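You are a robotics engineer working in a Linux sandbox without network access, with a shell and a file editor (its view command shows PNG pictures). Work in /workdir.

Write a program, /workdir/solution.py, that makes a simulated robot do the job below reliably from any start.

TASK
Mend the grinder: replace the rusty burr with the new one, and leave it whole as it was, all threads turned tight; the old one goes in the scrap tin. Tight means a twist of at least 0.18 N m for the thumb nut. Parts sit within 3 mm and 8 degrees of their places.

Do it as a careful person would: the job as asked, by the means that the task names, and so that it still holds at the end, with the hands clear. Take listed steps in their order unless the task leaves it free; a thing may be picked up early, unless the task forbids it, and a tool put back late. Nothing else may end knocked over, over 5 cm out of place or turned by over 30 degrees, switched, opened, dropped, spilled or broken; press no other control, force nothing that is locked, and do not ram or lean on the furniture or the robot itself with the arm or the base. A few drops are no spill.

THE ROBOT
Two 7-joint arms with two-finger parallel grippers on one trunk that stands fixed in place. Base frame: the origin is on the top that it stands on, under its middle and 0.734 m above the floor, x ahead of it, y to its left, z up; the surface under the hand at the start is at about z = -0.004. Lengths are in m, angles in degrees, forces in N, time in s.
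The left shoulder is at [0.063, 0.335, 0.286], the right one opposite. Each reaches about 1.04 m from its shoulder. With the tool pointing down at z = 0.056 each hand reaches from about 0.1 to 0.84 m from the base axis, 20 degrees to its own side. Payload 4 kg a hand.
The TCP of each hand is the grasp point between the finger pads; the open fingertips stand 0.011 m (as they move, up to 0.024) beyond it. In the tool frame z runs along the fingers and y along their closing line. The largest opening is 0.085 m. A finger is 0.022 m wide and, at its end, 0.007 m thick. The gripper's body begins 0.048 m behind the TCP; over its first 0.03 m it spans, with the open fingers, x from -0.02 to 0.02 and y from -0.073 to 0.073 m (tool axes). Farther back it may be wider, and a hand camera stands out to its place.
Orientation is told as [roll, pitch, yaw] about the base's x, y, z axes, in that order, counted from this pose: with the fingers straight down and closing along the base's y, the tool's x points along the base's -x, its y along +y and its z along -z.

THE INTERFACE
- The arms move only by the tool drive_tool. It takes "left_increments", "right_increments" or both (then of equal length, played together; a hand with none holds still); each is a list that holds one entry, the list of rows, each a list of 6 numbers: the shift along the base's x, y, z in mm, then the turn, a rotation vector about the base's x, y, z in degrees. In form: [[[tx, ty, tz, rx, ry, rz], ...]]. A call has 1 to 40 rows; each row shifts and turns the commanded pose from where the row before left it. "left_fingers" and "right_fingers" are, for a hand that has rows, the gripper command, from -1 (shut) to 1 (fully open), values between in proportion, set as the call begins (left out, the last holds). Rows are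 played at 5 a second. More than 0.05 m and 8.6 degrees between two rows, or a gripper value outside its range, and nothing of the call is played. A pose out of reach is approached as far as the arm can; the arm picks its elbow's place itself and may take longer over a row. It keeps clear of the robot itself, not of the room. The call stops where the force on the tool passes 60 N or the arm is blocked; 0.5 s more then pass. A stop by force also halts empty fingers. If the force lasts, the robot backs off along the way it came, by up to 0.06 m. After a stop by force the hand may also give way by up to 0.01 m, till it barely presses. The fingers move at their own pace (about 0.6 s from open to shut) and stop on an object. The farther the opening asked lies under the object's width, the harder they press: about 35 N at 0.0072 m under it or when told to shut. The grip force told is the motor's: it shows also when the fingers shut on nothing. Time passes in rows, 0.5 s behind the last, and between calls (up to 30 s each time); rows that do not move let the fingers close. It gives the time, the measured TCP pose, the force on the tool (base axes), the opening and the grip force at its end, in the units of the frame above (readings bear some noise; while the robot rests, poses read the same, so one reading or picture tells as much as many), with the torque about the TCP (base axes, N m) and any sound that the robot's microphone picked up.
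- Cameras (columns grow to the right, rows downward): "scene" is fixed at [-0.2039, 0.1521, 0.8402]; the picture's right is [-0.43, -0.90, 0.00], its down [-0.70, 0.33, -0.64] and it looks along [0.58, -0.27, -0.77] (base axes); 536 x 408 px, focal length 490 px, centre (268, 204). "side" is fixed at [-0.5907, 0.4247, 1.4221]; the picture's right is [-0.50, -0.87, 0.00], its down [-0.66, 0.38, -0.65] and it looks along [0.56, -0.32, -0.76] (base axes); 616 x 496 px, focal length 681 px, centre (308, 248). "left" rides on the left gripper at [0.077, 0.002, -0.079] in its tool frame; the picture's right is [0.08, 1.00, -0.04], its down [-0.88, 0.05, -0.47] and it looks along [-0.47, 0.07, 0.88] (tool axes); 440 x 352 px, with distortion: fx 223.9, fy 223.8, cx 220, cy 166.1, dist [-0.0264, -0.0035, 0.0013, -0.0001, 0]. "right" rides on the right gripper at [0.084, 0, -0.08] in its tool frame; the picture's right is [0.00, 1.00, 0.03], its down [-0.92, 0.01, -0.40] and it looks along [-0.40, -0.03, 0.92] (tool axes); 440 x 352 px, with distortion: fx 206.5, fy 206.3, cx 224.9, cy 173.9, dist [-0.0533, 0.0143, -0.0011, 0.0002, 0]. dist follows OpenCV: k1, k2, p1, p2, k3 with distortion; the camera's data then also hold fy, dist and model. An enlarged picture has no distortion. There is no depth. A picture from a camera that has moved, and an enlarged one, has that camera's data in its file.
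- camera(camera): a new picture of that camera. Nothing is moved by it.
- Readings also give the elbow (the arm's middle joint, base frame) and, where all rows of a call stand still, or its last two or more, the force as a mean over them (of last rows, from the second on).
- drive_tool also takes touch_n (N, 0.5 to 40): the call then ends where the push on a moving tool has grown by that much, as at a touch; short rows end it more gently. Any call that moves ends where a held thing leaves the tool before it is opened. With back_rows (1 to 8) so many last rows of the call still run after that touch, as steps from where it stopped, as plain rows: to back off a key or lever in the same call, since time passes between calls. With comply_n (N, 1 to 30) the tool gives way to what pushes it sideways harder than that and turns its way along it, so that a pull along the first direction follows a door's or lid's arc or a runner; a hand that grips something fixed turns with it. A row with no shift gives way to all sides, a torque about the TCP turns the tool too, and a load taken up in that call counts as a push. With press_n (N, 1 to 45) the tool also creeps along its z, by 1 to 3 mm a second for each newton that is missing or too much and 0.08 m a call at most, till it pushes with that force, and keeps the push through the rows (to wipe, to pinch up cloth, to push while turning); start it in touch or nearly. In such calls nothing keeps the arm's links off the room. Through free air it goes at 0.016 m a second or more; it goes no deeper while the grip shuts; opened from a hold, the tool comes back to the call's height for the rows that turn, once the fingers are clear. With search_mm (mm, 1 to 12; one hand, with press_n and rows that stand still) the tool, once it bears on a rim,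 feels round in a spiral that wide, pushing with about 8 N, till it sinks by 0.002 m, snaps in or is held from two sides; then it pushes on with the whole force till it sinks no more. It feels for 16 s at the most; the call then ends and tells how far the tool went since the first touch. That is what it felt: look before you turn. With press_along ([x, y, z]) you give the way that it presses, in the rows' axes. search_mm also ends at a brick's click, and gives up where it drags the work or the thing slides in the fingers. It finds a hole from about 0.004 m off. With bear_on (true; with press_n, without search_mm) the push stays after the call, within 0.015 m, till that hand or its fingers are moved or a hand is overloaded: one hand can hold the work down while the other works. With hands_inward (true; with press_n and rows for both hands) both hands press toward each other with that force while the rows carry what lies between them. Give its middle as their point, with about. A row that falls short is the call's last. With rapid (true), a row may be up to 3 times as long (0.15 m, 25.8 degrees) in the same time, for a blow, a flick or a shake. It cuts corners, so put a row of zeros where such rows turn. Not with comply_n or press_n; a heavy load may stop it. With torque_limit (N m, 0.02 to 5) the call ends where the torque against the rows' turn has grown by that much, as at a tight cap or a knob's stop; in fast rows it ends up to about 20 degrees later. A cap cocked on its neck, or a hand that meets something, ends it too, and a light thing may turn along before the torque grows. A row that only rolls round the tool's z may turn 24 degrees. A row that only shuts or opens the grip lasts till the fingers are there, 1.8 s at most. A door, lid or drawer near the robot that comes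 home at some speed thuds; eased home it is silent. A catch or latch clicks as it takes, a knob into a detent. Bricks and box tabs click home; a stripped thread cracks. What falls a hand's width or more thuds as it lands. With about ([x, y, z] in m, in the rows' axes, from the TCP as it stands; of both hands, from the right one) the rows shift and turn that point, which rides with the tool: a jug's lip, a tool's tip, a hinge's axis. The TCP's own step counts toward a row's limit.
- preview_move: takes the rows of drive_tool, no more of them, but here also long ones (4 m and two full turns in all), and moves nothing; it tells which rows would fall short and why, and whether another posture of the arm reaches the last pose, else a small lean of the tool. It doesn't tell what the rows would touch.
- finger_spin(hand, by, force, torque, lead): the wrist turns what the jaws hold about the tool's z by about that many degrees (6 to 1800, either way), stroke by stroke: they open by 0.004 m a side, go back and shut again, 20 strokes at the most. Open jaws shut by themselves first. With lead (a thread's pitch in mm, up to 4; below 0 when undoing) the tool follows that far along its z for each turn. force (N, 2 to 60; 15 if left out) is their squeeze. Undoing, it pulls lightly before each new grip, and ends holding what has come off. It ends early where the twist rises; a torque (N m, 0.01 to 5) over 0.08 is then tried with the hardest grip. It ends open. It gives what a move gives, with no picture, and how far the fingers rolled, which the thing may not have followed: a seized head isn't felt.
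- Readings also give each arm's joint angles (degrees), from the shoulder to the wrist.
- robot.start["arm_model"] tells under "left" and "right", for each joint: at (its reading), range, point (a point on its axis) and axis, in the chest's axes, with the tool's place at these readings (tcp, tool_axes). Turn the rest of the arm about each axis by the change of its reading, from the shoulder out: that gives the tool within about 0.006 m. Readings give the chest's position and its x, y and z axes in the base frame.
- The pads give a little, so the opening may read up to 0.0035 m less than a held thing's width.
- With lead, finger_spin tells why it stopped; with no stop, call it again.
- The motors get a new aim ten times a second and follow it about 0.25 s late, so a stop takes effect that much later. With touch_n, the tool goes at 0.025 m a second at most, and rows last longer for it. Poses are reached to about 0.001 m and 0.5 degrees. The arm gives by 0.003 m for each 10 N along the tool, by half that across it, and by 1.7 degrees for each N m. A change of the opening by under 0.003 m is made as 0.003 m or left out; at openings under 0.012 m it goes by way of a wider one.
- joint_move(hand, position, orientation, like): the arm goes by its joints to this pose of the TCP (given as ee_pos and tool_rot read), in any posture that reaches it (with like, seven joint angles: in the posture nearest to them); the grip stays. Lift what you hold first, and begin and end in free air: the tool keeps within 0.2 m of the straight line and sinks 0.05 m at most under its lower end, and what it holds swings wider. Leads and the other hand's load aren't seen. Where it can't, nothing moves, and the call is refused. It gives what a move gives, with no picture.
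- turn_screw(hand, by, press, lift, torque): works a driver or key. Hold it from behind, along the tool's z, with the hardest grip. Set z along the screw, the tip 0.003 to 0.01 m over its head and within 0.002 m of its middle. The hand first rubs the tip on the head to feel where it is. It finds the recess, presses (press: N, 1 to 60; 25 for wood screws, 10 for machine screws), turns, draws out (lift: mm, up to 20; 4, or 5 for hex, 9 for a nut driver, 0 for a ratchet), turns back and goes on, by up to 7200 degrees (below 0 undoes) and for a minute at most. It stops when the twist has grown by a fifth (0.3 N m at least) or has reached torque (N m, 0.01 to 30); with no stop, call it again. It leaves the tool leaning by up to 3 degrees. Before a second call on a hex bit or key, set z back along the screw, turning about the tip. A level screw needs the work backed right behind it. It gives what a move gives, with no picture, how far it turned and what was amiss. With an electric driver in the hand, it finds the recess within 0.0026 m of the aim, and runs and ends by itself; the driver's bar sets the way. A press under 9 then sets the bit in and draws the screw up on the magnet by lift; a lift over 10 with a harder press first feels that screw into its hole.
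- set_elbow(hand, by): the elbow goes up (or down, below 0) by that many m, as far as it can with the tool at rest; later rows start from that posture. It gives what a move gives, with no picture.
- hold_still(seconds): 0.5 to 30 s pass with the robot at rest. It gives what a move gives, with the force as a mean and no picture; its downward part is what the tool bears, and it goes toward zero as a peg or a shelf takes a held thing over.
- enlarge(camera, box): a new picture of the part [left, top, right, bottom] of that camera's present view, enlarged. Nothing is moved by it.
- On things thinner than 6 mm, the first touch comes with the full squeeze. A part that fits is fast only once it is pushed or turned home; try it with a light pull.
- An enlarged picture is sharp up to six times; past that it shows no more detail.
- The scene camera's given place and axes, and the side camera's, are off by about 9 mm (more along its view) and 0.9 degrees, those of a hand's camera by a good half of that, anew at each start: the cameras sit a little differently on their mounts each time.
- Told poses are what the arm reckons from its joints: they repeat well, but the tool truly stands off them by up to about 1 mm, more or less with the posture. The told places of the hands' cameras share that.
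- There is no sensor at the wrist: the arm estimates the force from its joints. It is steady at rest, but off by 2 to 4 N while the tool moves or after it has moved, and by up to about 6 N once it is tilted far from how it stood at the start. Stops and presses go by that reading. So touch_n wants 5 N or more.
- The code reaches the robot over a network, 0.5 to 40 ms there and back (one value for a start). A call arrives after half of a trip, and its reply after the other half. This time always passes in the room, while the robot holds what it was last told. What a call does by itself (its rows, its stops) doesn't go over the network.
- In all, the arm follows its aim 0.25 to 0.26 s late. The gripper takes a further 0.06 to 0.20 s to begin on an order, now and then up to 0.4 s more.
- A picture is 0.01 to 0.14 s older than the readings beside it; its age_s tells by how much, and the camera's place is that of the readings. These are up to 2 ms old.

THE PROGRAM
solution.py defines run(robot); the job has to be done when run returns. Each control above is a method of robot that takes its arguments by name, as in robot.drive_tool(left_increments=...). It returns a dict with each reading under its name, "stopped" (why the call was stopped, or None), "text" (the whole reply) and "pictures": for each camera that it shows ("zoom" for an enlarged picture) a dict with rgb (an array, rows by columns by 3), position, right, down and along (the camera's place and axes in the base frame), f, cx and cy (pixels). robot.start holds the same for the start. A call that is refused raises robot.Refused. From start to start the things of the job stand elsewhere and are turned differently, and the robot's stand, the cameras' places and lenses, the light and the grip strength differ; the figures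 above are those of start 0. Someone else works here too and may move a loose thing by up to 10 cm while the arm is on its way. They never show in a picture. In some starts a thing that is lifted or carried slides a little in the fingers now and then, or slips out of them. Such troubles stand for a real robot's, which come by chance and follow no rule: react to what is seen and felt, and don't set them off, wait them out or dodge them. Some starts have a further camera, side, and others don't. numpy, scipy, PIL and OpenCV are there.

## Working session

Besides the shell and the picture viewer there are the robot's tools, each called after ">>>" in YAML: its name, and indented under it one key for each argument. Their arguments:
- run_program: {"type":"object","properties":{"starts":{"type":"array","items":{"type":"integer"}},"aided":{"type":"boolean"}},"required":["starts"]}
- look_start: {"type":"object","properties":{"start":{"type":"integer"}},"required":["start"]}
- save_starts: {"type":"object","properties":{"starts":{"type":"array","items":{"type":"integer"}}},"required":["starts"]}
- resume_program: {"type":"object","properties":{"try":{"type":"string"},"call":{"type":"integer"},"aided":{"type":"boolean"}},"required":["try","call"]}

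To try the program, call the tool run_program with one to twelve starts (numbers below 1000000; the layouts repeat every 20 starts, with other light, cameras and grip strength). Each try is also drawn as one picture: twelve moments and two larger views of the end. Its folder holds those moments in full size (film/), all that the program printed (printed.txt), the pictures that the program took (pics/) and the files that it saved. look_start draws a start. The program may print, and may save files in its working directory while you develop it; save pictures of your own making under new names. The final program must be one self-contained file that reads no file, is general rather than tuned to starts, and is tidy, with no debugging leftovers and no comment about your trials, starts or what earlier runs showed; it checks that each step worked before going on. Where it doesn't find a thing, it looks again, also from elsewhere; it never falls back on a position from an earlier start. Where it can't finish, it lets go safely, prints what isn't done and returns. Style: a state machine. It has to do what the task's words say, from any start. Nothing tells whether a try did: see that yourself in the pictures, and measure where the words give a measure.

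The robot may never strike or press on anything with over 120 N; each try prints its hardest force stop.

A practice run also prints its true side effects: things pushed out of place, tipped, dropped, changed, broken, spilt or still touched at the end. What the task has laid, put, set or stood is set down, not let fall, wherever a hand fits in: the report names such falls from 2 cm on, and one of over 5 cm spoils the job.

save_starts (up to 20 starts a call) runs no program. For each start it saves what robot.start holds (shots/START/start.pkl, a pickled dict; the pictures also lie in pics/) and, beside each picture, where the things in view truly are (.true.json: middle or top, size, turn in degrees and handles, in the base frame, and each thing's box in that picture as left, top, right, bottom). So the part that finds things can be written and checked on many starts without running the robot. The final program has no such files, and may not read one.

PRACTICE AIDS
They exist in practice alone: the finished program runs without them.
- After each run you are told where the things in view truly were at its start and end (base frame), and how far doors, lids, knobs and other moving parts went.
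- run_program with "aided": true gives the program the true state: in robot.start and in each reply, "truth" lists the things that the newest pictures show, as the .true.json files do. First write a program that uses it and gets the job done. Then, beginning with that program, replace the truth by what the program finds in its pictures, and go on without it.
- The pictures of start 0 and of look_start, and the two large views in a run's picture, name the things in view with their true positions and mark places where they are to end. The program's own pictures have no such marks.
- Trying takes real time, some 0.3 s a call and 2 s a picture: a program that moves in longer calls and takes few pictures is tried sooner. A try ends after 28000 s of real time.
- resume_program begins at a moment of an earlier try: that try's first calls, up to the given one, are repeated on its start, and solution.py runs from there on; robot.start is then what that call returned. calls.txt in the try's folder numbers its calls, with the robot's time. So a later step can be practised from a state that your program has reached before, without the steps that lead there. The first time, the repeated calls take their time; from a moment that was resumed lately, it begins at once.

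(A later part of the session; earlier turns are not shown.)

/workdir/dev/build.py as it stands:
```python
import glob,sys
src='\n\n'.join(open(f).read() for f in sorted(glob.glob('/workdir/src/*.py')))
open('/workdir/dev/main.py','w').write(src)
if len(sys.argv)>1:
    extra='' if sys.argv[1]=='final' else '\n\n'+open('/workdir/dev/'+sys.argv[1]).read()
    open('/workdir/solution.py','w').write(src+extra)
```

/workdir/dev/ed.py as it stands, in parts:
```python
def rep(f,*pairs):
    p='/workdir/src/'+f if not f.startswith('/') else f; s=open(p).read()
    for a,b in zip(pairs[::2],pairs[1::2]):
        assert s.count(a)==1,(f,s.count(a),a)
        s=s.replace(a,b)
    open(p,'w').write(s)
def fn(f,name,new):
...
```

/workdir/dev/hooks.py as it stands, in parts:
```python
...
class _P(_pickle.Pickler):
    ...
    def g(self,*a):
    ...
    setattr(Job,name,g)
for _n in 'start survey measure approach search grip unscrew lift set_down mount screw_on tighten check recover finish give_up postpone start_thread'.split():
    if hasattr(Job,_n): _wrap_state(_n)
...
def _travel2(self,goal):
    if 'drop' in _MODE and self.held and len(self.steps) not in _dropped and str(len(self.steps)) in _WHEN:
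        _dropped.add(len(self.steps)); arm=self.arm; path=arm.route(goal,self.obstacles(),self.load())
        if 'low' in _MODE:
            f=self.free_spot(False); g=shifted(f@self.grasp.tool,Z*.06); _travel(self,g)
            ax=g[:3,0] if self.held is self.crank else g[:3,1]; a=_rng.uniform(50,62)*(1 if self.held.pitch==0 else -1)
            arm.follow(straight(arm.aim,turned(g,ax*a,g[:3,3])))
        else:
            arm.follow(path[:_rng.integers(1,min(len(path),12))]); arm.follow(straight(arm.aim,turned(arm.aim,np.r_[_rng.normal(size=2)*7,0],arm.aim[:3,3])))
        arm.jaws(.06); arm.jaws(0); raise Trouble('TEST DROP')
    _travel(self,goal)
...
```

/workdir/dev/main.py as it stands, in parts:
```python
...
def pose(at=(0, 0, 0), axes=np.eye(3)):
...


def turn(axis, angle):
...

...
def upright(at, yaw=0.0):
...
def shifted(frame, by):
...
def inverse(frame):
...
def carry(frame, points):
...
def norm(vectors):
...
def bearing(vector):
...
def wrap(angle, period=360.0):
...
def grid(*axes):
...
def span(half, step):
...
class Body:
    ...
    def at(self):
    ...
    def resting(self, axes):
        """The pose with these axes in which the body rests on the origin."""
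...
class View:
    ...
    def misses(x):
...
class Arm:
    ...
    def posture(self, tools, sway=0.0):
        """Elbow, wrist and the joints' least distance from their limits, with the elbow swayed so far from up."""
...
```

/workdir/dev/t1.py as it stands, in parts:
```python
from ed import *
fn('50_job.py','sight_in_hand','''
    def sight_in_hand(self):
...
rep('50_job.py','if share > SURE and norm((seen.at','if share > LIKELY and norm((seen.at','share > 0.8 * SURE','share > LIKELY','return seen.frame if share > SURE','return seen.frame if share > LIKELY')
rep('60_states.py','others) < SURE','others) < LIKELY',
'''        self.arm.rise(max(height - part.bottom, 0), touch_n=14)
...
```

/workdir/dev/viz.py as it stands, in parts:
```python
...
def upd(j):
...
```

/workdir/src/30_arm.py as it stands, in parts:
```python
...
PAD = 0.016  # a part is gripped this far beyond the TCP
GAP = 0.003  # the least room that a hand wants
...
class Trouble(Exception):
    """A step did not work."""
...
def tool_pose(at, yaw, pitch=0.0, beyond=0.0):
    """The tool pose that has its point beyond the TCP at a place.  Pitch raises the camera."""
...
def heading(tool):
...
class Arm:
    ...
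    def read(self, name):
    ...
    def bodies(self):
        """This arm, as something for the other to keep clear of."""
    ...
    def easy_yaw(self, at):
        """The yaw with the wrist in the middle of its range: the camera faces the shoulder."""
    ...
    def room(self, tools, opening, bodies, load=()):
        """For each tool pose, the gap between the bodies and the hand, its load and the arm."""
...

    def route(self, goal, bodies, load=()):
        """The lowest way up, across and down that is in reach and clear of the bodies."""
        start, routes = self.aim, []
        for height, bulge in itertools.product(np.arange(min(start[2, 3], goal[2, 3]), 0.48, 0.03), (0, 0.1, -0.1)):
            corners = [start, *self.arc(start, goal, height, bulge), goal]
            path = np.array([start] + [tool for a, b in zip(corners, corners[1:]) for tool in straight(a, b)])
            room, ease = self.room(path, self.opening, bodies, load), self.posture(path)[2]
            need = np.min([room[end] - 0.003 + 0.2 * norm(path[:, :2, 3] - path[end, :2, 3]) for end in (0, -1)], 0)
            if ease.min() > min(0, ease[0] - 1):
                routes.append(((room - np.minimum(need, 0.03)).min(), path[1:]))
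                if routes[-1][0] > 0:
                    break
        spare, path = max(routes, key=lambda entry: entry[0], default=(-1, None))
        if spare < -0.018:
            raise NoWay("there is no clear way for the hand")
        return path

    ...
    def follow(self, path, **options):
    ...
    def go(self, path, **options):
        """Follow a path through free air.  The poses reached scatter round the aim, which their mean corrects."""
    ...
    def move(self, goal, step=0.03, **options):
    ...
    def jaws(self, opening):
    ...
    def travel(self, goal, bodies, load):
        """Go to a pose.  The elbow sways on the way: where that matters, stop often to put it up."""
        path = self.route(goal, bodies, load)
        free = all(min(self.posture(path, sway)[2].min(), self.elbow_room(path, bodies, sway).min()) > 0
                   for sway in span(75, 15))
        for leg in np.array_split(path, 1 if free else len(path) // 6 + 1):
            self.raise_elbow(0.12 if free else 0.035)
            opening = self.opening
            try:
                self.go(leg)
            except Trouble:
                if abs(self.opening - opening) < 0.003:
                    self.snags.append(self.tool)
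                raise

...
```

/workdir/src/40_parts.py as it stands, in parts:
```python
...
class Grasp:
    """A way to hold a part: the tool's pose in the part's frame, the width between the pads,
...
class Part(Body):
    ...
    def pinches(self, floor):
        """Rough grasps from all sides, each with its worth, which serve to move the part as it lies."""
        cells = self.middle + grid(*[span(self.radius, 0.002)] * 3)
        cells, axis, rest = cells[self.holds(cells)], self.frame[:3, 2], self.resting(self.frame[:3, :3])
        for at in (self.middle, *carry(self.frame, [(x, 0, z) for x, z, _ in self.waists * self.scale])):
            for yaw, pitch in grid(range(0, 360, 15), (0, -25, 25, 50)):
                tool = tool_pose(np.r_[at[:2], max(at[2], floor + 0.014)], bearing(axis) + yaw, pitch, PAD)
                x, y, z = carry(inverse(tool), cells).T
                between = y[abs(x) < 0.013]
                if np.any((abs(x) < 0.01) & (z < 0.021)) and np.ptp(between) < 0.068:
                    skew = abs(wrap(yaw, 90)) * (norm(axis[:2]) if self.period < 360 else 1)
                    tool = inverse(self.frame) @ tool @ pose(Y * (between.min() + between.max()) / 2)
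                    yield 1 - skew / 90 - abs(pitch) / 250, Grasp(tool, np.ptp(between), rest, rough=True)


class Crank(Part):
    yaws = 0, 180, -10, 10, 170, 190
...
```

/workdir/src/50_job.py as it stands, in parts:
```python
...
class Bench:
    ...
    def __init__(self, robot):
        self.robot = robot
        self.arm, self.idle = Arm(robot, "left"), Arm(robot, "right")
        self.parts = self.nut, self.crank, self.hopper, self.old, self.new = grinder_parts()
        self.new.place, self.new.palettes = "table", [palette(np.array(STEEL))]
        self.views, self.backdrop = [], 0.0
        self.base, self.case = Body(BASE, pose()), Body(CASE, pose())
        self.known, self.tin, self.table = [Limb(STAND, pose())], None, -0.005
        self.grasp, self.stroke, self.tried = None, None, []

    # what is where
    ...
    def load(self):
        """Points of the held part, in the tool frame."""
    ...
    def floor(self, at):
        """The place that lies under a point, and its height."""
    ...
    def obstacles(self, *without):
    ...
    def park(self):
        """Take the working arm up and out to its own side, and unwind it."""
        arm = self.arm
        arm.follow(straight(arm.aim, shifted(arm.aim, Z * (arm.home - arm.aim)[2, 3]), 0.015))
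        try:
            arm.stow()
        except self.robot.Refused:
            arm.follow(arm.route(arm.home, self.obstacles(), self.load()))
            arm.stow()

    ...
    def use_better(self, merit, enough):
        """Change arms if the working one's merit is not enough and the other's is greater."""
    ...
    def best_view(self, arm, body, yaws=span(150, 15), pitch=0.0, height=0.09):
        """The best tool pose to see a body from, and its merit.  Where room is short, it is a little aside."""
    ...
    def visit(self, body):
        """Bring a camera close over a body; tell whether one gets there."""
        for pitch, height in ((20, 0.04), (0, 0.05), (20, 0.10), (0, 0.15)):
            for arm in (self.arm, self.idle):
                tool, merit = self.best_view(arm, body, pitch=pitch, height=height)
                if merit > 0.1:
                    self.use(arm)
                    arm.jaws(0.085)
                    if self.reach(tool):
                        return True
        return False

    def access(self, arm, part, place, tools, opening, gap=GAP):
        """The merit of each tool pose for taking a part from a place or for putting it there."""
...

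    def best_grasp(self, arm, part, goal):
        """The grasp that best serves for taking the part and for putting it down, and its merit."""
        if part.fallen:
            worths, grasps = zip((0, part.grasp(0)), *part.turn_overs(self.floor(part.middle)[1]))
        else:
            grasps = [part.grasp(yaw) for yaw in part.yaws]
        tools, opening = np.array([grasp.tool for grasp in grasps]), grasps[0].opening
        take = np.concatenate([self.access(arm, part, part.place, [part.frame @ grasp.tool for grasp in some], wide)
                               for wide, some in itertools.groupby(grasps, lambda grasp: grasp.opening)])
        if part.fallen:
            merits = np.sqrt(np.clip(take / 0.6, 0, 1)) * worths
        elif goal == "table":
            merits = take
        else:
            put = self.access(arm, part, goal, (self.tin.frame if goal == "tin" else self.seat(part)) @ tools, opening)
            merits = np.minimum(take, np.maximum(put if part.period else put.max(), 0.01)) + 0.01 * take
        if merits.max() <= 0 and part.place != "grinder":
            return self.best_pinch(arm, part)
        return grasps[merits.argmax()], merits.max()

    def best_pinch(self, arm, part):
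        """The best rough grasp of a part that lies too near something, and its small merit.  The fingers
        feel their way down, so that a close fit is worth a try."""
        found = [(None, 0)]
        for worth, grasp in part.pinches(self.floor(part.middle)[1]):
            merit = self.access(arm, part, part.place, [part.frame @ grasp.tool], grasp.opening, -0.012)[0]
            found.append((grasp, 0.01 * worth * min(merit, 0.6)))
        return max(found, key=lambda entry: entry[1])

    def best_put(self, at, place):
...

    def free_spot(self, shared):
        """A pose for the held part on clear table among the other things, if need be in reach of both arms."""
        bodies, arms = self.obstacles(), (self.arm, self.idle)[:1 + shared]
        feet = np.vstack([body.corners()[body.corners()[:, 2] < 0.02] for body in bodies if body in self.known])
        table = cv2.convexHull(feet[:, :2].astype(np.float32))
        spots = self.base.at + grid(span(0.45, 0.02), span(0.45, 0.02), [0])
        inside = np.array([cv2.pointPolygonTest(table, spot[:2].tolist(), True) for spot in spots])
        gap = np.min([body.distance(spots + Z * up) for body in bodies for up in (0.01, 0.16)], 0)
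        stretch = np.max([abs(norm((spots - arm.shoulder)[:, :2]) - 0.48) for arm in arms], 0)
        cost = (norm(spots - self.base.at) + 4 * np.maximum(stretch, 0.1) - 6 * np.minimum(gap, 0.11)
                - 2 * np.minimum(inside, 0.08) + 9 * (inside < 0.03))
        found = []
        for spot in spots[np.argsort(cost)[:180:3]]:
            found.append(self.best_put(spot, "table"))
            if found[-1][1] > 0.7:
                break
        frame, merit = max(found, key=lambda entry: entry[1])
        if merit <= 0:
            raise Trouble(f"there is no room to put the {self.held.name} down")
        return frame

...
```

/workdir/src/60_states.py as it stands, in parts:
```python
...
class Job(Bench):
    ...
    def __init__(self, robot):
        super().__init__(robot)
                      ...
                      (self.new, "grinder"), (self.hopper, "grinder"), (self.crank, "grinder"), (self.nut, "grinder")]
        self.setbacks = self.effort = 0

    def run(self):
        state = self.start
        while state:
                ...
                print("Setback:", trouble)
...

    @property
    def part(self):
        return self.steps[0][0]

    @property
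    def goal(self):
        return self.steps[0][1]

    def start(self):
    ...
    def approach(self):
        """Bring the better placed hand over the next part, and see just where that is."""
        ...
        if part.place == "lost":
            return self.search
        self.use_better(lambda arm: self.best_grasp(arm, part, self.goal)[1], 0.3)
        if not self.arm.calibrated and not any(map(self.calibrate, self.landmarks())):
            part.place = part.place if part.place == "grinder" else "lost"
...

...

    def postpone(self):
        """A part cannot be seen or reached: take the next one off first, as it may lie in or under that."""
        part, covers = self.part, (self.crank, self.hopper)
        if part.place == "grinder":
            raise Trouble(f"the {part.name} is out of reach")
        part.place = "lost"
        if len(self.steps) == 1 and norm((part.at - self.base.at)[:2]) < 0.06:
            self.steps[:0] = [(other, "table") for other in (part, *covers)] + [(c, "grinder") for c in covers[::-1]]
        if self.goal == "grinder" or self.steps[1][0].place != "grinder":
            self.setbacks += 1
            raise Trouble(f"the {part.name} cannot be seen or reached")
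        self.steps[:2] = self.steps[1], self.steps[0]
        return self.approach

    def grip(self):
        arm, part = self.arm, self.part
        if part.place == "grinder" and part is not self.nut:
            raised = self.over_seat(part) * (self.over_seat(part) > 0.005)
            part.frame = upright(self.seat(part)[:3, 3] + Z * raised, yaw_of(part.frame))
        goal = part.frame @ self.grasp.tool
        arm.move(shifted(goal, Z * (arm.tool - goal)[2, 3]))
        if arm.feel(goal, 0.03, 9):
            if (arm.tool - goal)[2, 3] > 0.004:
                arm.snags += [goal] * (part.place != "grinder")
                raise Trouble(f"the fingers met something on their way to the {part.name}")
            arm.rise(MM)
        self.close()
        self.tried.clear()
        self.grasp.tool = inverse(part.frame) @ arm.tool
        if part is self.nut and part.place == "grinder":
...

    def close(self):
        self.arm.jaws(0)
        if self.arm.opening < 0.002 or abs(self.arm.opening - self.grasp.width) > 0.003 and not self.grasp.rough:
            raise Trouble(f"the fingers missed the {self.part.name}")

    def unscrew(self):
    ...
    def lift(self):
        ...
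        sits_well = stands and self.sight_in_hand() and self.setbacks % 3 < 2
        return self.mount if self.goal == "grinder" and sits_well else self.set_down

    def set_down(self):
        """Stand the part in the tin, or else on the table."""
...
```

View /tmp/m.png

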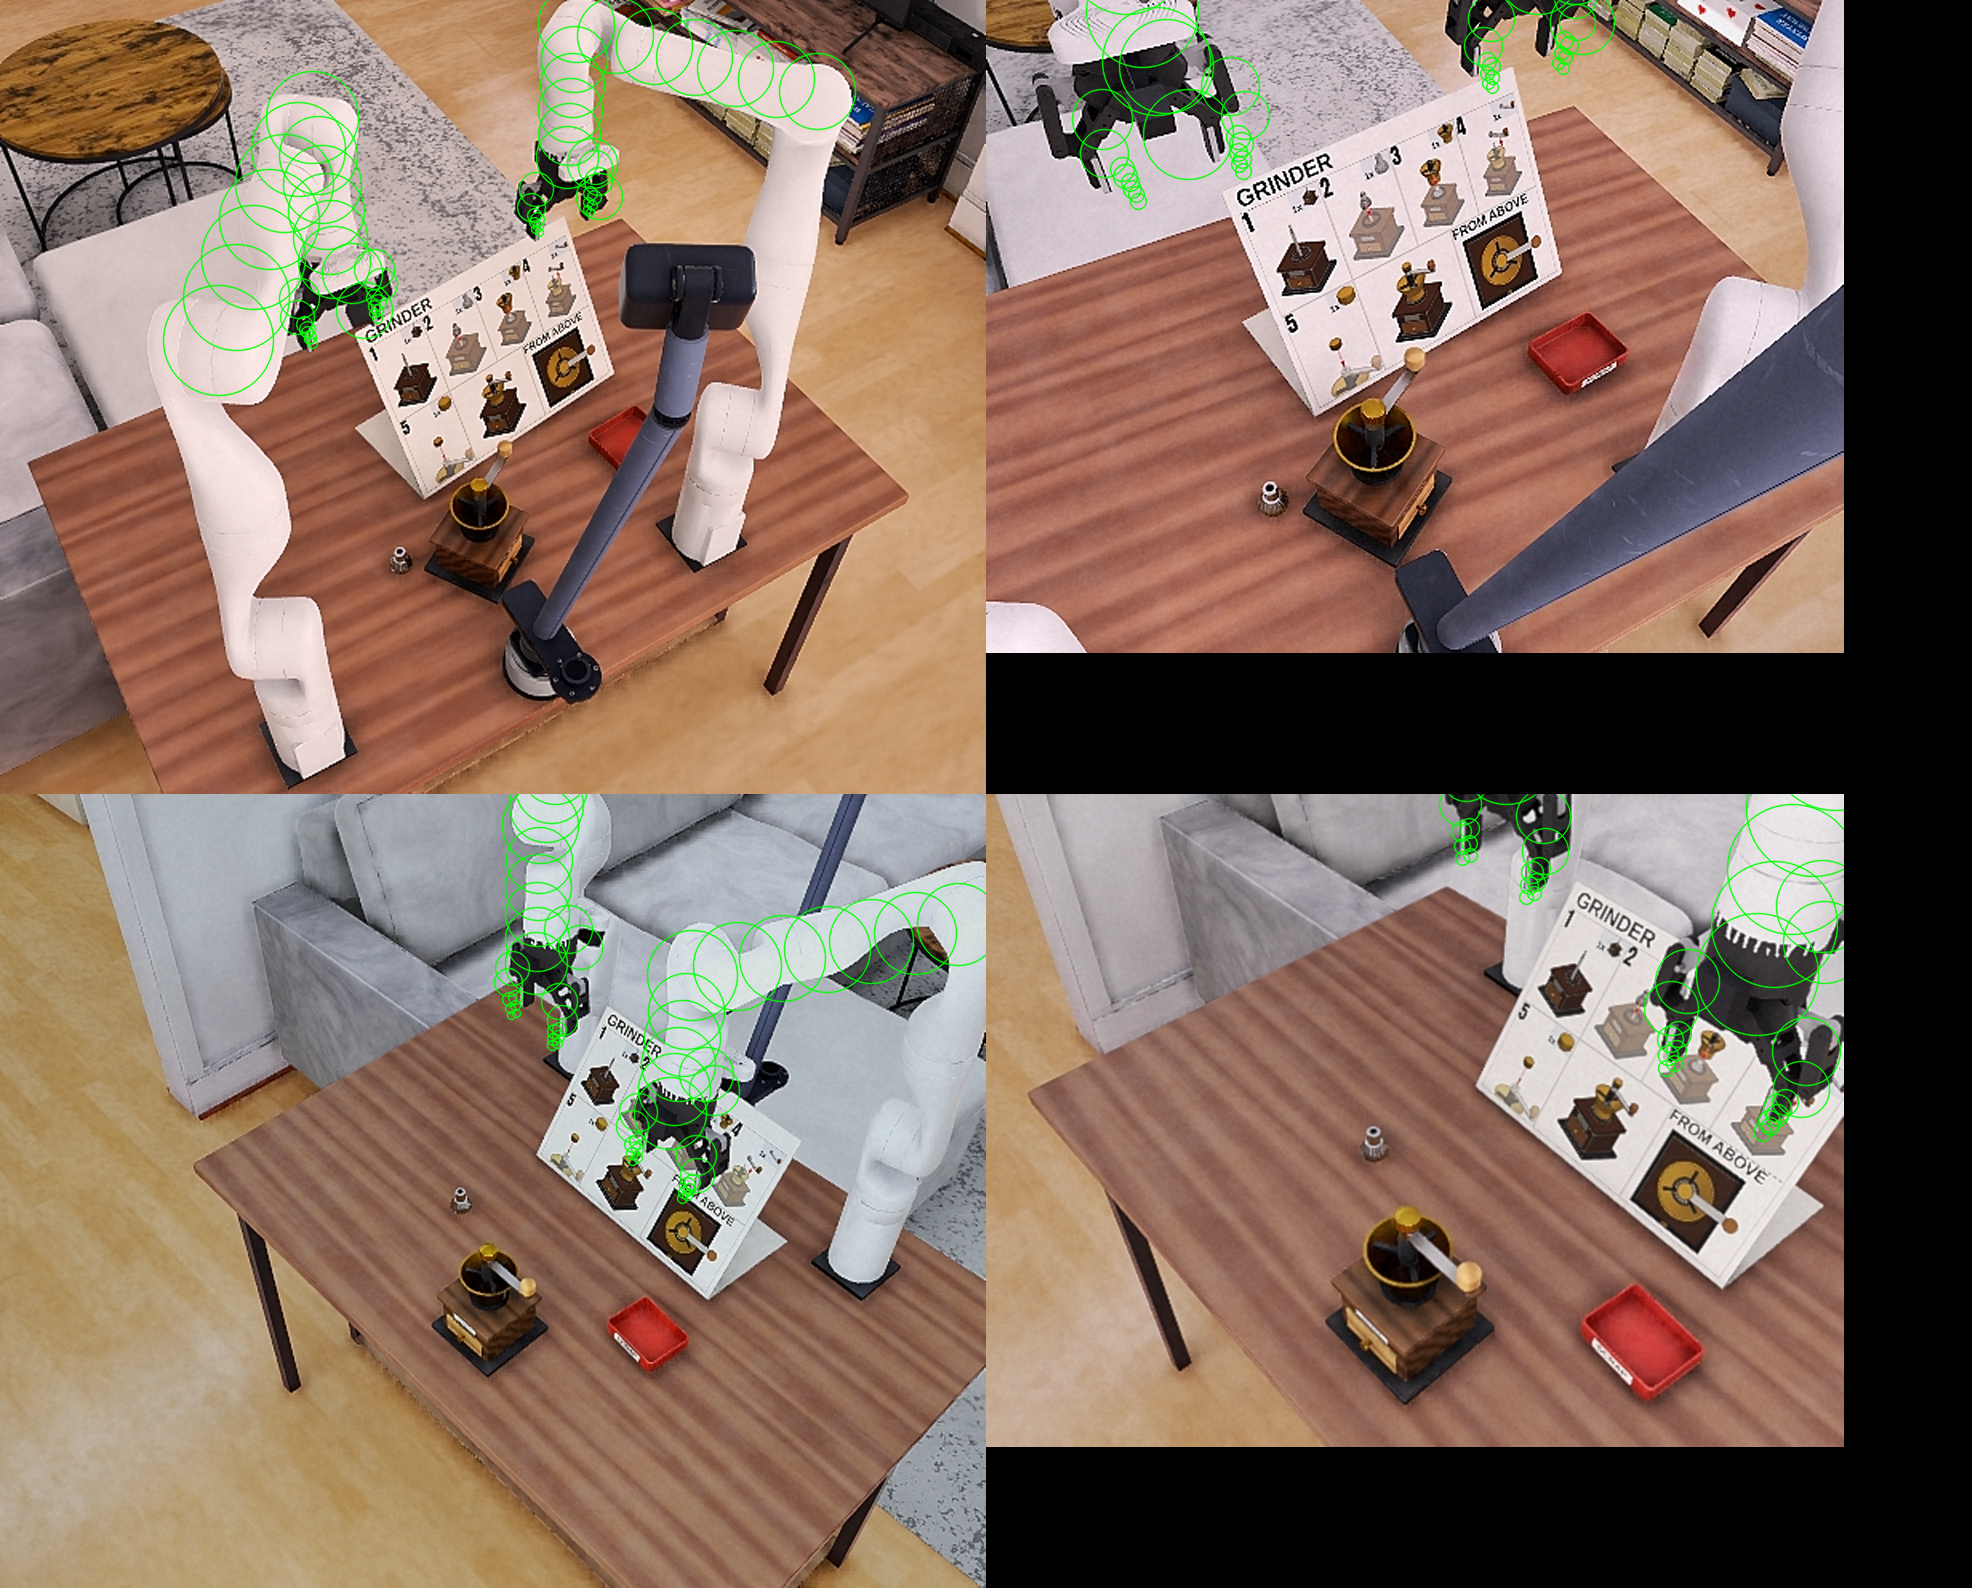

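```bash
cd /workdir; rm -rf src_v4; cp -r src src_v4; cd dev; cat ed.py; cat > e40.py <<'E'
from ed import rep, fn
import re
def R(f,a,b):
    p='/workdir/src/'+f; s=open(p).read(); assert s.count(a)==1,(f,a,s.count(a)); open(p,'w').write(s.replace(a,b))
# route via home
R('30_arm.py','''    def route(self, goal, bodies, load=()):
        """The lowest way up, across and down that is in reach and clear of the bodies."""
        start, routes = self.aim, []
''','''    def route(self, start, goal, bodies, load):
        """The lowest way up, across and down that is in reach and clear of the bodies."""
        routes = []
''')
R('30_arm.py','''        path = self.route(goal, bodies, load)
        free =''','''        try:
            path = self.route(self.aim, goal, bodies, load)
        except NoWay:
            path = np.vstack([self.route(*ends, bodies, load) for ends in ((self.aim, self.home), (self.home, goal))])
        free =''')
R('50_job.py','arm.follow(arm.route(arm.home, self.obstacles(), self.load()))','arm.follow(arm.route(arm.aim, arm.home, self.obstacles(), self.load()))')
# pinches
R('40_parts.py','''        for at in (self.middle, *carry(self.frame, [(x, 0, z) for x, z, _ in self.waists * self.scale])):
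            for yaw, pitch in grid(range(0, 360, 15), (0, -25, 25, 50)):
                tool = tool_pose(np.r_[at[:2], max(at[2], floor + 0.014)], bearing(axis) + yaw, pitch, PAD)
                x, y, z = carry(inverse(tool), cells).T
                between = y[abs(x) < 0.013]
                if np.any((abs(x) < 0.01) & (z < 0.021)) and np.ptp(between) < 0.068:
                    skew = abs(wrap(yaw, 90)) * (norm(axis[:2]) if self.period < 360 else 1)
                    tool = inverse(self.frame) @ tool @ pose(Y * (between.min() + between.max()) / 2)
                    yield 1 - skew / 90 - abs(pitch) / 250, Grasp(tool, np.ptp(between), rest, rough=True)
''','''        for at in (self.middle, *carry(self.frame, [(x, 0, z) for x, z, _ in self.waists * self.scale])):
            for yaw, pitch, aside in grid(range(0, 360, 15), (0, -25, 25, 50), span(0.009, 0.009)):
                tool = tool_pose(np.r_[at[:2], max(at[2], floor + 0.014)], bearing(axis) + yaw, pitch, PAD)
                tool = shifted(tool, aside * np.cross(Z, tool[:3, 1]))
                x, y, z = carry(inverse(tool), cells[:, None] - np.linspace(0, Z * 0.05, 6)).T
                between = y[(abs(x) < 0.013) & (z < 0.027)]
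                if np.any((abs(x[0]) < 0.01) & (z[0] < 0.021)) and np.ptp(between) < 0.068:
                    skew = abs(wrap(yaw, 90)) * (norm(axis[:2]) if self.period < 360 else 1)
                    worth = 1 - skew / 90 - abs(pitch) / 250 - abs(aside) / 0.06
                    tool = inverse(self.frame) @ tool @ pose(Y * (between.min() + between.max()) / 2)
                    yield worth, Grasp(tool, 0.002 * round(np.ptp(between) / 0.002), rest, rough=True)
''')
R('50_job.py','''        tools, opening = np.array([grasp.tool for grasp in grasps]), grasps[0].opening
        take = np.concatenate([self.access(arm, part, part.place, [part.frame @ grasp.tool for grasp in some], wide)
                               for wide, some in itertools.groupby(grasps, lambda grasp: grasp.opening)])
''','''        tools, opening = np.array([grasp.tool for grasp in grasps]), grasps[0].opening
        take = self.takes(arm, part, grasps)
''')
R('50_job.py','''    def best_grasp(self, arm, part, goal):''','''    def takes(self, arm, part, grasps, gap=GAP):
        """The merit of each grasp for taking a part.  Those that are like one that has just failed have little."""
        tools, openings = part.frame @ [grasp.tool for grasp in grasps], np.array([grasp.opening for grasp in grasps])
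        merits = np.zeros(len(grasps))
        for opening in set(openings):
            merits[openings == opening] = self.access(arm, part, part.place, tools[openings == opening], opening, gap)
        for miss in self.misses:
            unlike = norm(np.cross(tools[:, :3, 1], miss[:3, 1])) + norm((tools - miss)[:, :3, 3]) / 0.03
            merits *= np.clip(unlike, 0.05, 1)
        return merits

    def best_grasp(self, arm, part, goal):''')
R('50_job.py','''        if merits.max() <= 0 and part.place != "grinder":''','''        if merits.max() < 0.005 and part.place != "grinder":''')
R('50_job.py','''        found = [(None, 0)]
        for worth, grasp in part.pinches(self.floor(part.middle)[1]):
            merit = self.access(arm, part, part.place, [part.frame @ grasp.tool], grasp.opening, -0.012)[0]
            found.append((grasp, 0.01 * worth * min(merit, 0.6)))
        return max(found, key=lambda entry: entry[1])
''','''        worths, grasps = zip((0, part.grasp(0)), *part.pinches(self.floor(part.middle)[1]))
        merits = 0.008 * np.clip(self.takes(arm, part, grasps, -0.012), 0, 0.6) * worths
        return grasps[merits.argmax()], merits.max()
''')
R('50_job.py','''        self.grasp, self.stroke, self.tried = None, None, []
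''','''        self.grasp = self.stroke = None
        self.tried, self.misses = [], []  # the spots looked at and the grips tried since the last one that held
''')
R('60_states.py','''        goal = part.frame @ self.grasp.tool
        arm.move(shifted(goal, Z * (arm.tool - goal)[2, 3]))
''','''        goal = part.frame @ self.grasp.tool
        self.misses.append(goal)
        arm.move(shifted(goal, Z * (arm.tool - goal)[2, 3]))
''')
R('60_states.py','''                arm.snags += [goal] * (part.place != "grinder")
''','')
R('60_states.py','''        self.tried.clear()
        self.grasp.tool''','''        self.tried, self.misses = [], []
        self.grasp.tool''')
R('60_states.py','''        self.arm.jaws(0)
        if self.arm.opening < 0.002 or abs(self.arm.opening - self.grasp.width) > 0.003 and not self.grasp.rough:
''','''        self.arm.jaws(0)
        width = self.grasp.width
        if self.arm.opening < 0.002 or abs(self.arm.opening - width) > 0.003 + 0.45 * width * self.grasp.rough:
''')
# visit margin
R('50_job.py','''        for pitch, height in ((20, 0.04), (0, 0.05), (20, 0.10), (0, 0.15)):
            for arm in (self.arm, self.idle):
                tool, merit = self.best_view(arm, body, pitch=pitch, height=height)
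                if merit > 0.1:''','''        for pitch, height, least in ((20, 0.04, 0.6), (0, 0.05, 0.6), (20, 0.10, 0.6),
                                     (0, 0.05, 0.1), (20, 0.10, 0.1), (0, 0.15, 0.1)):
            for arm in (self.arm, self.idle):
                tool, merit = self.best_view(arm, body, pitch=pitch, height=height)
                if merit > least:''')
# tipping out
R('50_job.py','''    @property
    def held_frame(self):''','''    @property
    def missing(self):
        return next((part for part in self.parts if part.place == "lost"), None)

    @property
    def held_frame(self):''')
R('60_states.py','''        self.setbacks = self.effort = 0

    def run''','''        self.setbacks = self.effort = 0
        self.tippings = 3  # how often the hopper may still be tipped out

    def run''')
R('60_states.py','''            return self.search
        self.use_better(''','''            return self.search
        self.hopper.pitch = -30 if self.missing and self.setbacks < 4 else 0  # so held, it can be tipped farther
        self.use_better(''')
s=open('/workdir/src/60_states.py').read()
a=s.index('    def postpone(self):'); b=s.index('    def grip(self):')
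s=s[:a]+'''    def postpone(self):
        """A part cannot be seen or reached: move others first, as it may lie in or under one of them."""
        part = self.part
        if part.place == "grinder":
            raise Trouble(f"the {part.name} is out of reach")
        part.place = "lost"
        covers = [cover for cover in (self.crank, self.hopper) if cover.place == "grinder"]
        if self.goal != "grinder" and self.steps[1][0].place == "grinder":
            self.steps[:2] = self.steps[1], self.steps[0]
        elif self.tippings and covers and norm((part.at - self.base.at)[:2]) < 0.08:
            self.steps[:0] = [(other, "table") for other in (*covers, part)] + [(c, "grinder") for c in covers[::-1]]
        elif self.tippings and self.hopper.place == "table":
            self.steps.insert(0, (self.hopper, "table"))
        else:
            self.setbacks += 1
            raise Trouble(f"the {part.name} cannot be seen or reached")
        return self.approach

'''+s[b:]
open('/workdir/src/60_states.py','w').write(s)
R('60_states.py','''        return self.mount if self.goal == "grinder" and sits_well else self.set_down
''','''        if stands and self.part is self.hopper and self.missing and self.tippings:
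            return self.tip_out
        return self.mount if self.goal == "grinder" and sits_well else self.set_down

    def tip_out(self):
        """Tip the hopper over, low above clear table, so that a missing part that lies in it slides out."""
        arm, hopper, grasp, sweeps = self.arm, self.hopper, self.grasp, []
        self.tippings -= 1
        spot = self.free_spot(shared=True)[:3, 3]
        leans = [hopper.resting(turn(grasp.tool[:3, 1], tilt)) for tilt in np.linspace(0, 84 - hopper.pitch, 17)]
        for yaw in range(0, 360, 10):
            tools = upright(spot + Z * 0.027, yaw) @ leans @ grasp.tool
            merits = np.minimum.accumulate(arm.merit(tools, 0, grasp.width, self.obstacles()))
            sweeps.append((np.sum(merits[merits > 0] + 2), tools[:max(1, np.sum(merits > 0))]))
        _, sweep = max(sweeps, key=lambda entry: entry[0])
        self.travel(sweep[0])
        self.missing.frame, self.missing.place = upright(spot), "table"
        arm.go(sweep)
        arm.go(sweep[::-1])
        return self.set_down
''')
E
python e40.py && sed -i 's/path=arm.route(goal,/path=arm.route(arm.aim,goal,/; s/postpone start_thread/postpone start_thread tip_out/' hooks.py && python build.py && cat >> viz.py <<'E'
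_job_at=job_at
def job_at(p):
    j=_job_at(p); j.__dict__.setdefault('misses',[]); j.__dict__.setdefault('tippings',3); j.__dict__.setdefault('tried',[]); return j
E
cat > tipt.py <<'E'
from viz import *
import time
for d in sorted(glob.glob('/workdir/runs/02[57]*')):
    for f in sorted(glob.glob(d+'/state/*set_down.pkl')):
        j=job_at(f)
        if j.part is j.hopper and not j.hopper.fallen:
            upd(j); j.hopper.pitch=-30; j.grasp=j.hopper.grasp(0); j.nut.place='lost'; out=[]
            j.travel=lambda g: out.append(len(j.arm.route(j.arm.aim,g,j.obstacles(),j.load()))); j.arm.go=lambda s: out.append(s)
            t0=time.time(); obs=j.obstacles(); j.tip_out(); s=out[1]
            print(d[-11:],j.arm.side,len(s),s[0][:3,3]*1000,'yaw rel %.0f'%wrap(heading(s[0])-j.arm.easy_yaw(s[0][:3,3])),'merit %.2f'%j.arm.merit(s,0,.02,obs).min(),'load room %.0f'%(1000*j.arm.room(s,.02,obs,j.load()).min()),'%.0fs'%(time.time()-t0)); break
E
python tipt.py
```

```text
def rep(f,*pairs):
    p='/workdir/src/'+f if not f.startswith('/') else f; s=open(p).read()
    for a,b in zip(pairs[::2],pairs[1::2]):
        assert s.count(a)==1,(f,s.count(a),a)
        s=s.replace(a,b)
    open(p,'w').write(s)
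def fn(f,name,new):
    import re
    p='/workdir/src/'+f; s=open(p).read()
    m=re.search(r'^( *)def '+name+r'\(.*?\n(?=\n+(?:\1(?:def |@|# |class )|\S)|\Z)',s,re.S|re.M); assert m,name
    s=s[:m.start()]+new.lstrip('\n')+s[m.end():] if new.strip() else s[:m.start()]+s[m.end():].lstrip('\n')
    open(p,'w').write(s)Traceback (most recent call last):
  File "/workdir/dev/tipt.py", line 9, in <module>
    t0=time.time(); obs=j.obstacles(); j.tip_out(); s=out[1]
                                       ~~~~~~~~~^^
  File "/workdir/dev/main.py", line 1669, in tip_out
    spot = self.free_spot(shared=True)[:3, 3]
           ~~~~~~~~~~~~~~^^^^^^^^^^^^^
  File "/workdir/dev/main.py", line 1251, in free_spot
    found.append(self.best_put(spot, "table"))
                 ~~~~~~~~~~~~~^^^^^^^^^^^^^^^
  File "/workdir/dev/main.py", line 1226, in best_put
    merits = np.min([self.access(arm, self.held, place, frames @ tool, grasp.opening)
                     ~~~~~~~~~~~^^^^^^^^^^^^^^^^^^^^^^^^^^^^^^^^^^^^^^^^^^^^^^^^^^^^^
  File "/workdir/dev/main.py", line 1183, in access
    return arm.merit(tools, rise, opening, self.obstacles(part, *near), gap)
           ~~~~~~~~~^^^^^^^^^^^^^^^^^^^^^^^^^^^^^^^^^^^^^^^^^^^^^^^^^^^^^^^^
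  File "/workdir/dev/main.py", line 768, in merit
    ease = np.array([self.posture(tools)[2] / 25, (self.room(tools, opening, bodies) - gap) / 0.03])
                     ~~~~~~~~~~~~^^^^^^^
  File "/workdir/dev/main.py", line 745, in posture
    snags = [norm((tools - snag)[:, :3, 3]) / MM + 90 * norm(ahead - snag[:3, 0]) - 30 for snag in self.snags]
                                                                                                   ^^^^^^^^^^
AttributeError: 'Arm' object has no attribute 'snags'
```

```bash
cd /workdir/dev; sed -i "s/j.__dict__.setdefault('tried',\[\]); return j/j.__dict__.setdefault('tried',[]); [a.__dict__.setdefault('snags',[]) for a in (j.arm,j.idle)]; return j/" viz.py; python tipt.py; ls ../runs/029_start66/state | grep -E "^31"; ls ../runs/029_start67/state | grep -E "^40"; python why2.py 029_start66:315:approach 029_start67:408:approach
cat > t77.py <<'E'
from viz import *
j=job_at('/workdir/runs/029_start77/state/145_set_down.pkl'); f=j.free_spot(False); g=shifted(f@j.grasp.tool,Z*.045); a=j.arm
print(g[:3,3],heading(g))
for e in ((a.aim,g),(a.aim,a.home),(a.home,g)):
    try: print(len(a.route(*e,j.obstacles(),j.load())))
    except NoWay: print('no')
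E
python t77.py
```

```text
025_start16 right 15 [296.98  34.06 101.94] yaw rel -87 merit 0.25 load room 10 1s
025_start17 right 11 [245.05  68.01 106.48] yaw rel 65 merit 0.27 load room 11 1s
025_start18 left 17 [288.51 -14.62  97.02] yaw rel -74 merit 0.09 load room 20 1s
025_start19 right 13 [116.71 126.48 105.93] yaw rel 67 merit 0.07 load room 5 2s
025_start25 right 13 [262.24  10.13 101.04] yaw rel -89 merit 0.01 load room 3 1s
025_start26 right 17 [183.45 135.5  101.51] yaw rel 95 merit 0.20 load room 38 1s
025_start28 left 13 [477.89 -80.42 103.05] yaw rel 64 merit 0.30 load room 11 1s
025_start31 right 13 [334.72  88.39 107.77] yaw rel 43 merit 0.03 load room 4 1s
027_start40 right 16 [370.75 104.09 102.81] yaw rel -64 merit 0.28 load room 12 1s
027_start41 right 14 [343.78 173.88 107.75] yaw rel 49 merit 0.29 load room 12 1s
027_start42 right 13 [332.47  69.   101.87] yaw rel -116 merit 0.17 load room 8 3s
027_start43 left 17 [418.87  34.47 100.44] yaw rel -81 merit 0.10 load room 6 0s
027_start44 right 16 [ 335.69 -138.46   97.41] yaw rel 85 merit 0.10 load room 16 1s
027_start45 right 14 [271.23  20.63 103.8 ] yaw rel 61 merit 0.05 load room 27 1s
027_start47 right 12 [380.92 128.41 101.12] yaw rel 105 merit 0.18 load room 8 1s
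027_start49 left 16 [411.05  13.4  105.72] yaw rel 62 merit 0.08 load room 13 0s
027_start50 right 15 [311.52 -53.52 101.19] yaw rel -128 merit 0.08 load room 16 1s
027_start52 left 13 [273.92  11.85 105.87] yaw rel 86 merit 0.10 load room 6 1s
315_approach.pkl
319_grip.pkl
401_approach.pkl
401_search.pkl
408_approach.pkl
029_start66 hopper table [-0.01  0.1   0.03] tilt 0 axis 0
   right merit 0.0019 rough True [-8.2   3.72 67.65] yaw -135 pitch 0 w 0.016 rest 0 room -4 1s
   left merit 0.0000 rough False [ 0.    0.   67.65] yaw -111 pitch 0 w 0.019 rest 0 room 8 1s
029_start67 thumb nut table [0.36 0.21 0.  ] tilt 89 axis -112
   right merit 0.0043 rough True [0.   1.36 9.56] yaw -202 pitch -0 w 0.018 rest 89 room 3 2s
   left merit 0.0035 rough True [-0.37  1.36  9.56] yaw -202 pitch -25 w 0.018 rest 89 room 1 2s
[0.03 0.16 0.06] -8.156383894373548
no
55
57
```

```bash
cd /workdir/dev; cat > e41.py <<'E'
from ed import rep, fn
rep('50_job.py','''    def free_spot(self, shared):
        """A pose for the held part on clear table among the other things, if need be in reach of both arms."""
''','''    def clear_spots(self, shared):
        """Points on clear table among the other things, the best first; if need be, in reach of both arms."""
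''','''        found = []
        for spot in spots[np.argsort(cost)[:180:3]]:
''','''        return spots[np.argsort(cost)[:180:3]]

    def free_spot(self, shared):
        """A pose for the held part on clear table."""
        found = []
        for spot in self.clear_spots(shared):
''')
fn('60_states.py','tip_out','''
    def tip_out(self):
        """Tip the hopper over, low above clear table, so that a missing part that lies in it slides out."""
        arm, hopper, grasp, sweeps = self.arm, self.hopper, self.grasp, []
        self.tippings -= 1
        leans = [hopper.resting(turn(grasp.tool[:3, 1], tilt)) for tilt in np.linspace(0, 84 - hopper.pitch, 17)]
        for spot, yaw in itertools.product(self.clear_spots(shared=True)[::3], range(0, 360, 15)):
            tools = upright(spot + Z * 0.027, yaw) @ leans @ grasp.tool
            merits = np.minimum.accumulate(arm.merit(tools, 0, grasp.width, self.obstacles()))
            sweeps.append((np.sum(merits[merits > 0.4] + 4), spot, tools[:max(1, np.sum(merits > 0.4))]))
        _, spot, sweep = max(sweeps, key=lambda entry: entry[0])
        self.travel(sweep[0])
        self.missing.frame, self.missing.place = upright(spot), "table"
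        arm.go(sweep)
        arm.go(sweep[::-1])
        return self.set_down
''')
E
python e41.py; python build.py; python tipt.py
```

```text
025_start16 right 14 [296.98  34.06 101.94] yaw rel -87 merit 0.41 load room 20 5s
025_start17 right 11 [266.19 108.81 106.48] yaw rel 55 merit 0.59 load room 24 6s
025_start18 left 16 [397.65  58.43  97.02] yaw rel 99 merit 0.45 load room 17 6s
025_start19 right 12 [305.71  14.75 105.93] yaw rel -129 merit 0.43 load room 0 5s
025_start25 right 13 [357.38 -13.59 101.04] yaw rel -122 merit 0.49 load room 0 5s
025_start26 right 8 [105.67  79.77 101.51] yaw rel 51 merit 0.56 load room 3 5s
025_start28 left 16 [456.03  42.5  103.05] yaw rel 81 merit 0.42 load room 16 5s
025_start31 right 12 [283.84 118.44 107.77] yaw rel -78 merit 0.63 load room 21 5s
027_start40 right 13 [350.87 145.48 102.81] yaw rel -59 merit 0.53 load room 34 5s
027_start41 right 13 [ 408.59 -121.36  107.75] yaw rel -106 merit 0.45 load room 7 5s
027_start42 right 14 [382.81 -78.41 101.87] yaw rel 97 merit 0.41 load room 8 5s
027_start43 left 16 [478.87  94.47 100.44] yaw rel -91 merit 0.52 load room 11 5s
027_start44 right 16 [394.03 200.27  97.41] yaw rel 77 merit 0.64 load room 10 5s
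027_start45 right 13 [339.23 -73.22 103.8 ] yaw rel -103 merit 0.42 load room 21 5s
027_start47 right 13 [372.44 -21.26 101.12] yaw rel -105 merit 0.51 load room 12 5s
027_start49 left 14 [559.54  43.74 105.72] yaw rel -90 merit 0.50 load room 11 5s
027_start50 right 14 [317.06  30.36 101.19] yaw rel -84 merit 0.42 load room 2 5s
027_start52 left 14 [349.06  55.58 105.87] yaw rel 119 merit 0.42 load room 2 5s
```

```bash
cd /workdir/dev; cat > tipt2.py <<'E'
from viz import *
for d in sorted(glob.glob('/workdir/runs/02[57]*')):
    for f in sorted(glob.glob(d+'/state/*set_down.pkl')):
        j=job_at(f)
        if j.part is j.hopper and not j.hopper.fallen:
            upd(j); h=j.hopper; h.pitch=-30; g=j.grasp=h.grasp(0); arm=j.arm; obs=j.obstacles(); o=[]
            for tilt in (90,100,110):
                T=np.array([upright(s+Z*.027,y)@h.resting(turn(g.tool[:3,1],tilt))@g.tool for s in j.clear_spots(True)[::3] for y in range(0,360,15)])
                e,r=arm.posture(T)[2],arm.room(T,.02,obs); m=np.minimum(e/25,(r-.003)/.03); m2=arm.merit(T,0,.02,obs); k=m.argmax()
                o.append('%d: %.2f (ease %.0f room %.0f yaw %.0f) '%(tilt,m[k],e[k],r[k]*1000,wrap(heading(T[k])-arm.easy_yaw(T[k][:3,3]))))
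            print(d[-11:],*o); break
E
python tipt2.py
```

```text
025_start16 90: 0.48 (ease 12 room 39 yaw -51)  100: 0.39 (ease 10 room 28 yaw -110)  110: 0.37 (ease 9 room 37 yaw 54) 
025_start17 90: 0.50 (ease 13 room 18 yaw -81)  100: 0.35 (ease 9 room 15 yaw -84)  110: 0.30 (ease 8 room 13 yaw -84) 
025_start18 90: 0.45 (ease 11 room 30 yaw 101)  100: 0.42 (ease 10 room 25 yaw 102)  110: 0.40 (ease 10 room 17 yaw 102) 
025_start19 90: 0.30 (ease 8 room 17 yaw 131)  100: 0.16 (ease 4 room 12 yaw 52)  110: 0.01 (ease 10 room 3 yaw 52) 
025_start25 90: 0.51 (ease 13 room 18 yaw -98)  100: 0.39 (ease 10 room 34 yaw -110)  110: 0.38 (ease 10 room 28 yaw 47) 
025_start26 90: 0.59 (ease 15 room 52 yaw 110)  100: 0.55 (ease 14 room 41 yaw 101)  110: 0.48 (ease 12 room 38 yaw 96) 
025_start28 90: 0.81 (ease 20 room 33 yaw -77)  100: 0.60 (ease 15 room 22 yaw -71)  110: 0.30 (ease 8 room 12 yaw 28) 
025_start31 90: 0.61 (ease 15 room 23 yaw -66)  100: 0.34 (ease 9 room 43 yaw -59)  110: 0.24 (ease 6 room 26 yaw -59) 
027_start40 90: 0.70 (ease 17 room 40 yaw -97)  100: 0.53 (ease 15 room 19 yaw -93)  110: 0.49 (ease 12 room 21 yaw -93) 
027_start41 90: 0.58 (ease 15 room 21 yaw -72)  100: 0.37 (ease 9 room 19 yaw -59)  110: 0.35 (ease 9 room 25 yaw 48) 
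027_start42 90: 0.57 (ease 14 room 31 yaw 109)  100: 0.47 (ease 12 room 36 yaw 94)  110: 0.45 (ease 11 room 31 yaw 94) 
027_start43 90: 0.63 (ease 16 room 24 yaw -69)  100: 0.44 (ease 11 room 24 yaw -112)  110: 0.37 (ease 9 room 17 yaw -90) 
027_start44 90: 0.85 (ease 21 room 35 yaw 79)  100: 0.78 (ease 20 room 29 yaw 79)  110: 0.40 (ease 10 room 23 yaw 47) 
027_start45 90: 0.38 (ease 10 room 37 yaw -122)  100: 0.36 (ease 9 room 17 yaw -112)  110: 0.39 (ease 10 room 22 yaw 51) 
027_start47 90: 0.57 (ease 16 room 20 yaw 93)  100: 0.61 (ease 15 room 22 yaw 93)  110: 0.45 (ease 11 room 21 yaw 93) 
027_start49 90: 0.77 (ease 19 room 47 yaw -96)  100: 0.44 (ease 11 room 31 yaw -96)  110: 0.39 (ease 10 room 16 yaw 34) 
027_start50 90: 0.51 (ease 13 room 29 yaw -114)  100: 0.49 (ease 12 room 23 yaw -108)  110: 0.33 (ease 8 room 20 yaw -54) 
027_start52 90: 0.40 (ease 15 room 15 yaw 101)  100: 0.32 (ease 8 room 15 yaw -122)  110: 0.38 (ease 10 room 14 yaw -37) 
```

```bash
cd /workdir/dev; cat > e42.py <<'E'
from ed import rep, fn
rep('60_states.py','84 - hopper.pitch','78 - hopper.pitch','np.sum(merits[merits > 0.4] + 4), spot, tools[:max(1, np.sum(merits > 0.4))]','np.sum(merits[merits > 0.2] + 2), spot, tools[:max(1, np.sum(merits > 0.2))]','-30 if self.missing','-35 if self.missing')
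E
python e42.py; python build.py; sed -i 's/pitch=-30/pitch=-35/' tipt.py; python tipt.py; cat > tipt3.py <<'E'
from viz import *
for d in sorted(glob.glob('/workdir/runs/02[57]*')):
    o=[]
    for f in sorted(glob.glob(d+'/state/*approach.pkl')):
        j=job_at(f)
        if j.part is j.hopper and not j.hopper.fallen and j.hopper.place!='lost':
            upd(j); j.hopper.pitch=-35; o.append('%s %.2f %.2f'%(j.hopper.place,*[j.best_grasp(a,j.hopper,'table')[1] for a in (j.arm,j.idle)]))
    print(d[-11:],*o[:1],*o[-1:])
E
python tipt3.py
```

```text
025_start16 right 17 [ 352.42 -130.81  101.19] yaw rel -109 merit 0.30 load room 3 5s
025_start17 right 12 [267.82 110.75 105.73] yaw rel 40 merit 0.31 load room 31 6s
025_start18 left 17 [398.24  59.45  96.27] yaw rel 99 merit 0.42 load room 17 6s
025_start19 right 14 [306.02  13.61 105.18] yaw rel -129 merit 0.25 load room 0 5s
025_start25 right 15 [299.9  -73.81 100.29] yaw rel -107 merit 0.30 load room 16 5s
025_start26 right 7 [117.82  80.6  100.76] yaw rel -37 merit 0.68 load room 4 5s
025_start28 left 17 [458.32 -18.56 102.3 ] yaw rel 71 merit 0.34 load room 13 5s
025_start31 right 13 [284.98 118.14 107.02] yaw rel -78 merit 0.52 load room 18 5s
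027_start40 right 17 [351.74 123.11 102.06] yaw rel -72 merit 0.27 load room 11 5s
027_start41 right 14 [384.14  75.23 107.  ] yaw rel 54 merit 0.30 load room 15 5s
027_start42 right 17 [381.98 -77.58 101.12] yaw rel 97 merit 0.36 load room 8 5s
027_start43 left 17 [478.28  93.45  99.69] yaw rel -91 merit 0.51 load room 11 5s
027_start44 right 17 [393.2  201.1   96.66] yaw rel 77 merit 0.54 load room 10 5s
027_start45 right 16 [ 339.81 -134.24  103.05] yaw rel -95 merit 0.23 load room 30 6s
027_start47 right 16 [363.85 -86.38 100.37] yaw rel 81 merit 0.22 load room 36 5s
027_start49 left 17 [558.95  42.72 104.97] yaw rel -90 merit 0.26 load room 11 5s
027_start50 right 17 [318.08  29.77 100.44] yaw rel -84 merit 0.30 load room 2 5s
027_start52 left 17 [362.4  159.9  105.12] yaw rel -91 merit 0.21 load room 23 5s
025_start16 grinder 1.06 1.08 table 1.08 1.07
025_start17 grinder 1.05 1.06 table 1.07 0.66
025_start18 grinder 1.06 -1.59 table 1.07 1.09
025_start19 grinder 1.07 1.06 table 1.00 0.81
025_start25 grinder 1.06 -1.88 table 1.07 1.07
025_start26 grinder 1.08 1.06 table 0.51 1.07
025_start28 grinder 1.09 1.02 table 1.08 1.07
025_start31 grinder 1.07 1.07 table 1.07 1.06
027_start40 grinder 1.08 1.06 table 1.07 1.08
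027_start41 grinder 1.08 1.05 table 1.06 1.05
027_start42 grinder 1.08 1.09 table 0.98 1.07
027_start43 grinder 1.07 1.07 grinder 1.07 1.07
027_start44 grinder 1.09 1.08 table 0.00 0.20
027_start45 grinder 1.06 -1.87 table 1.07 1.07
027_start47 grinder 1.08 1.08 table 1.05 0.64
027_start49 grinder 1.09 1.08 table 1.06 1.07
027_start50 grinder 1.09 1.09 table 1.07 0.79
027_start52 grinder 1.09 0.75 table 1.03 1.08
```

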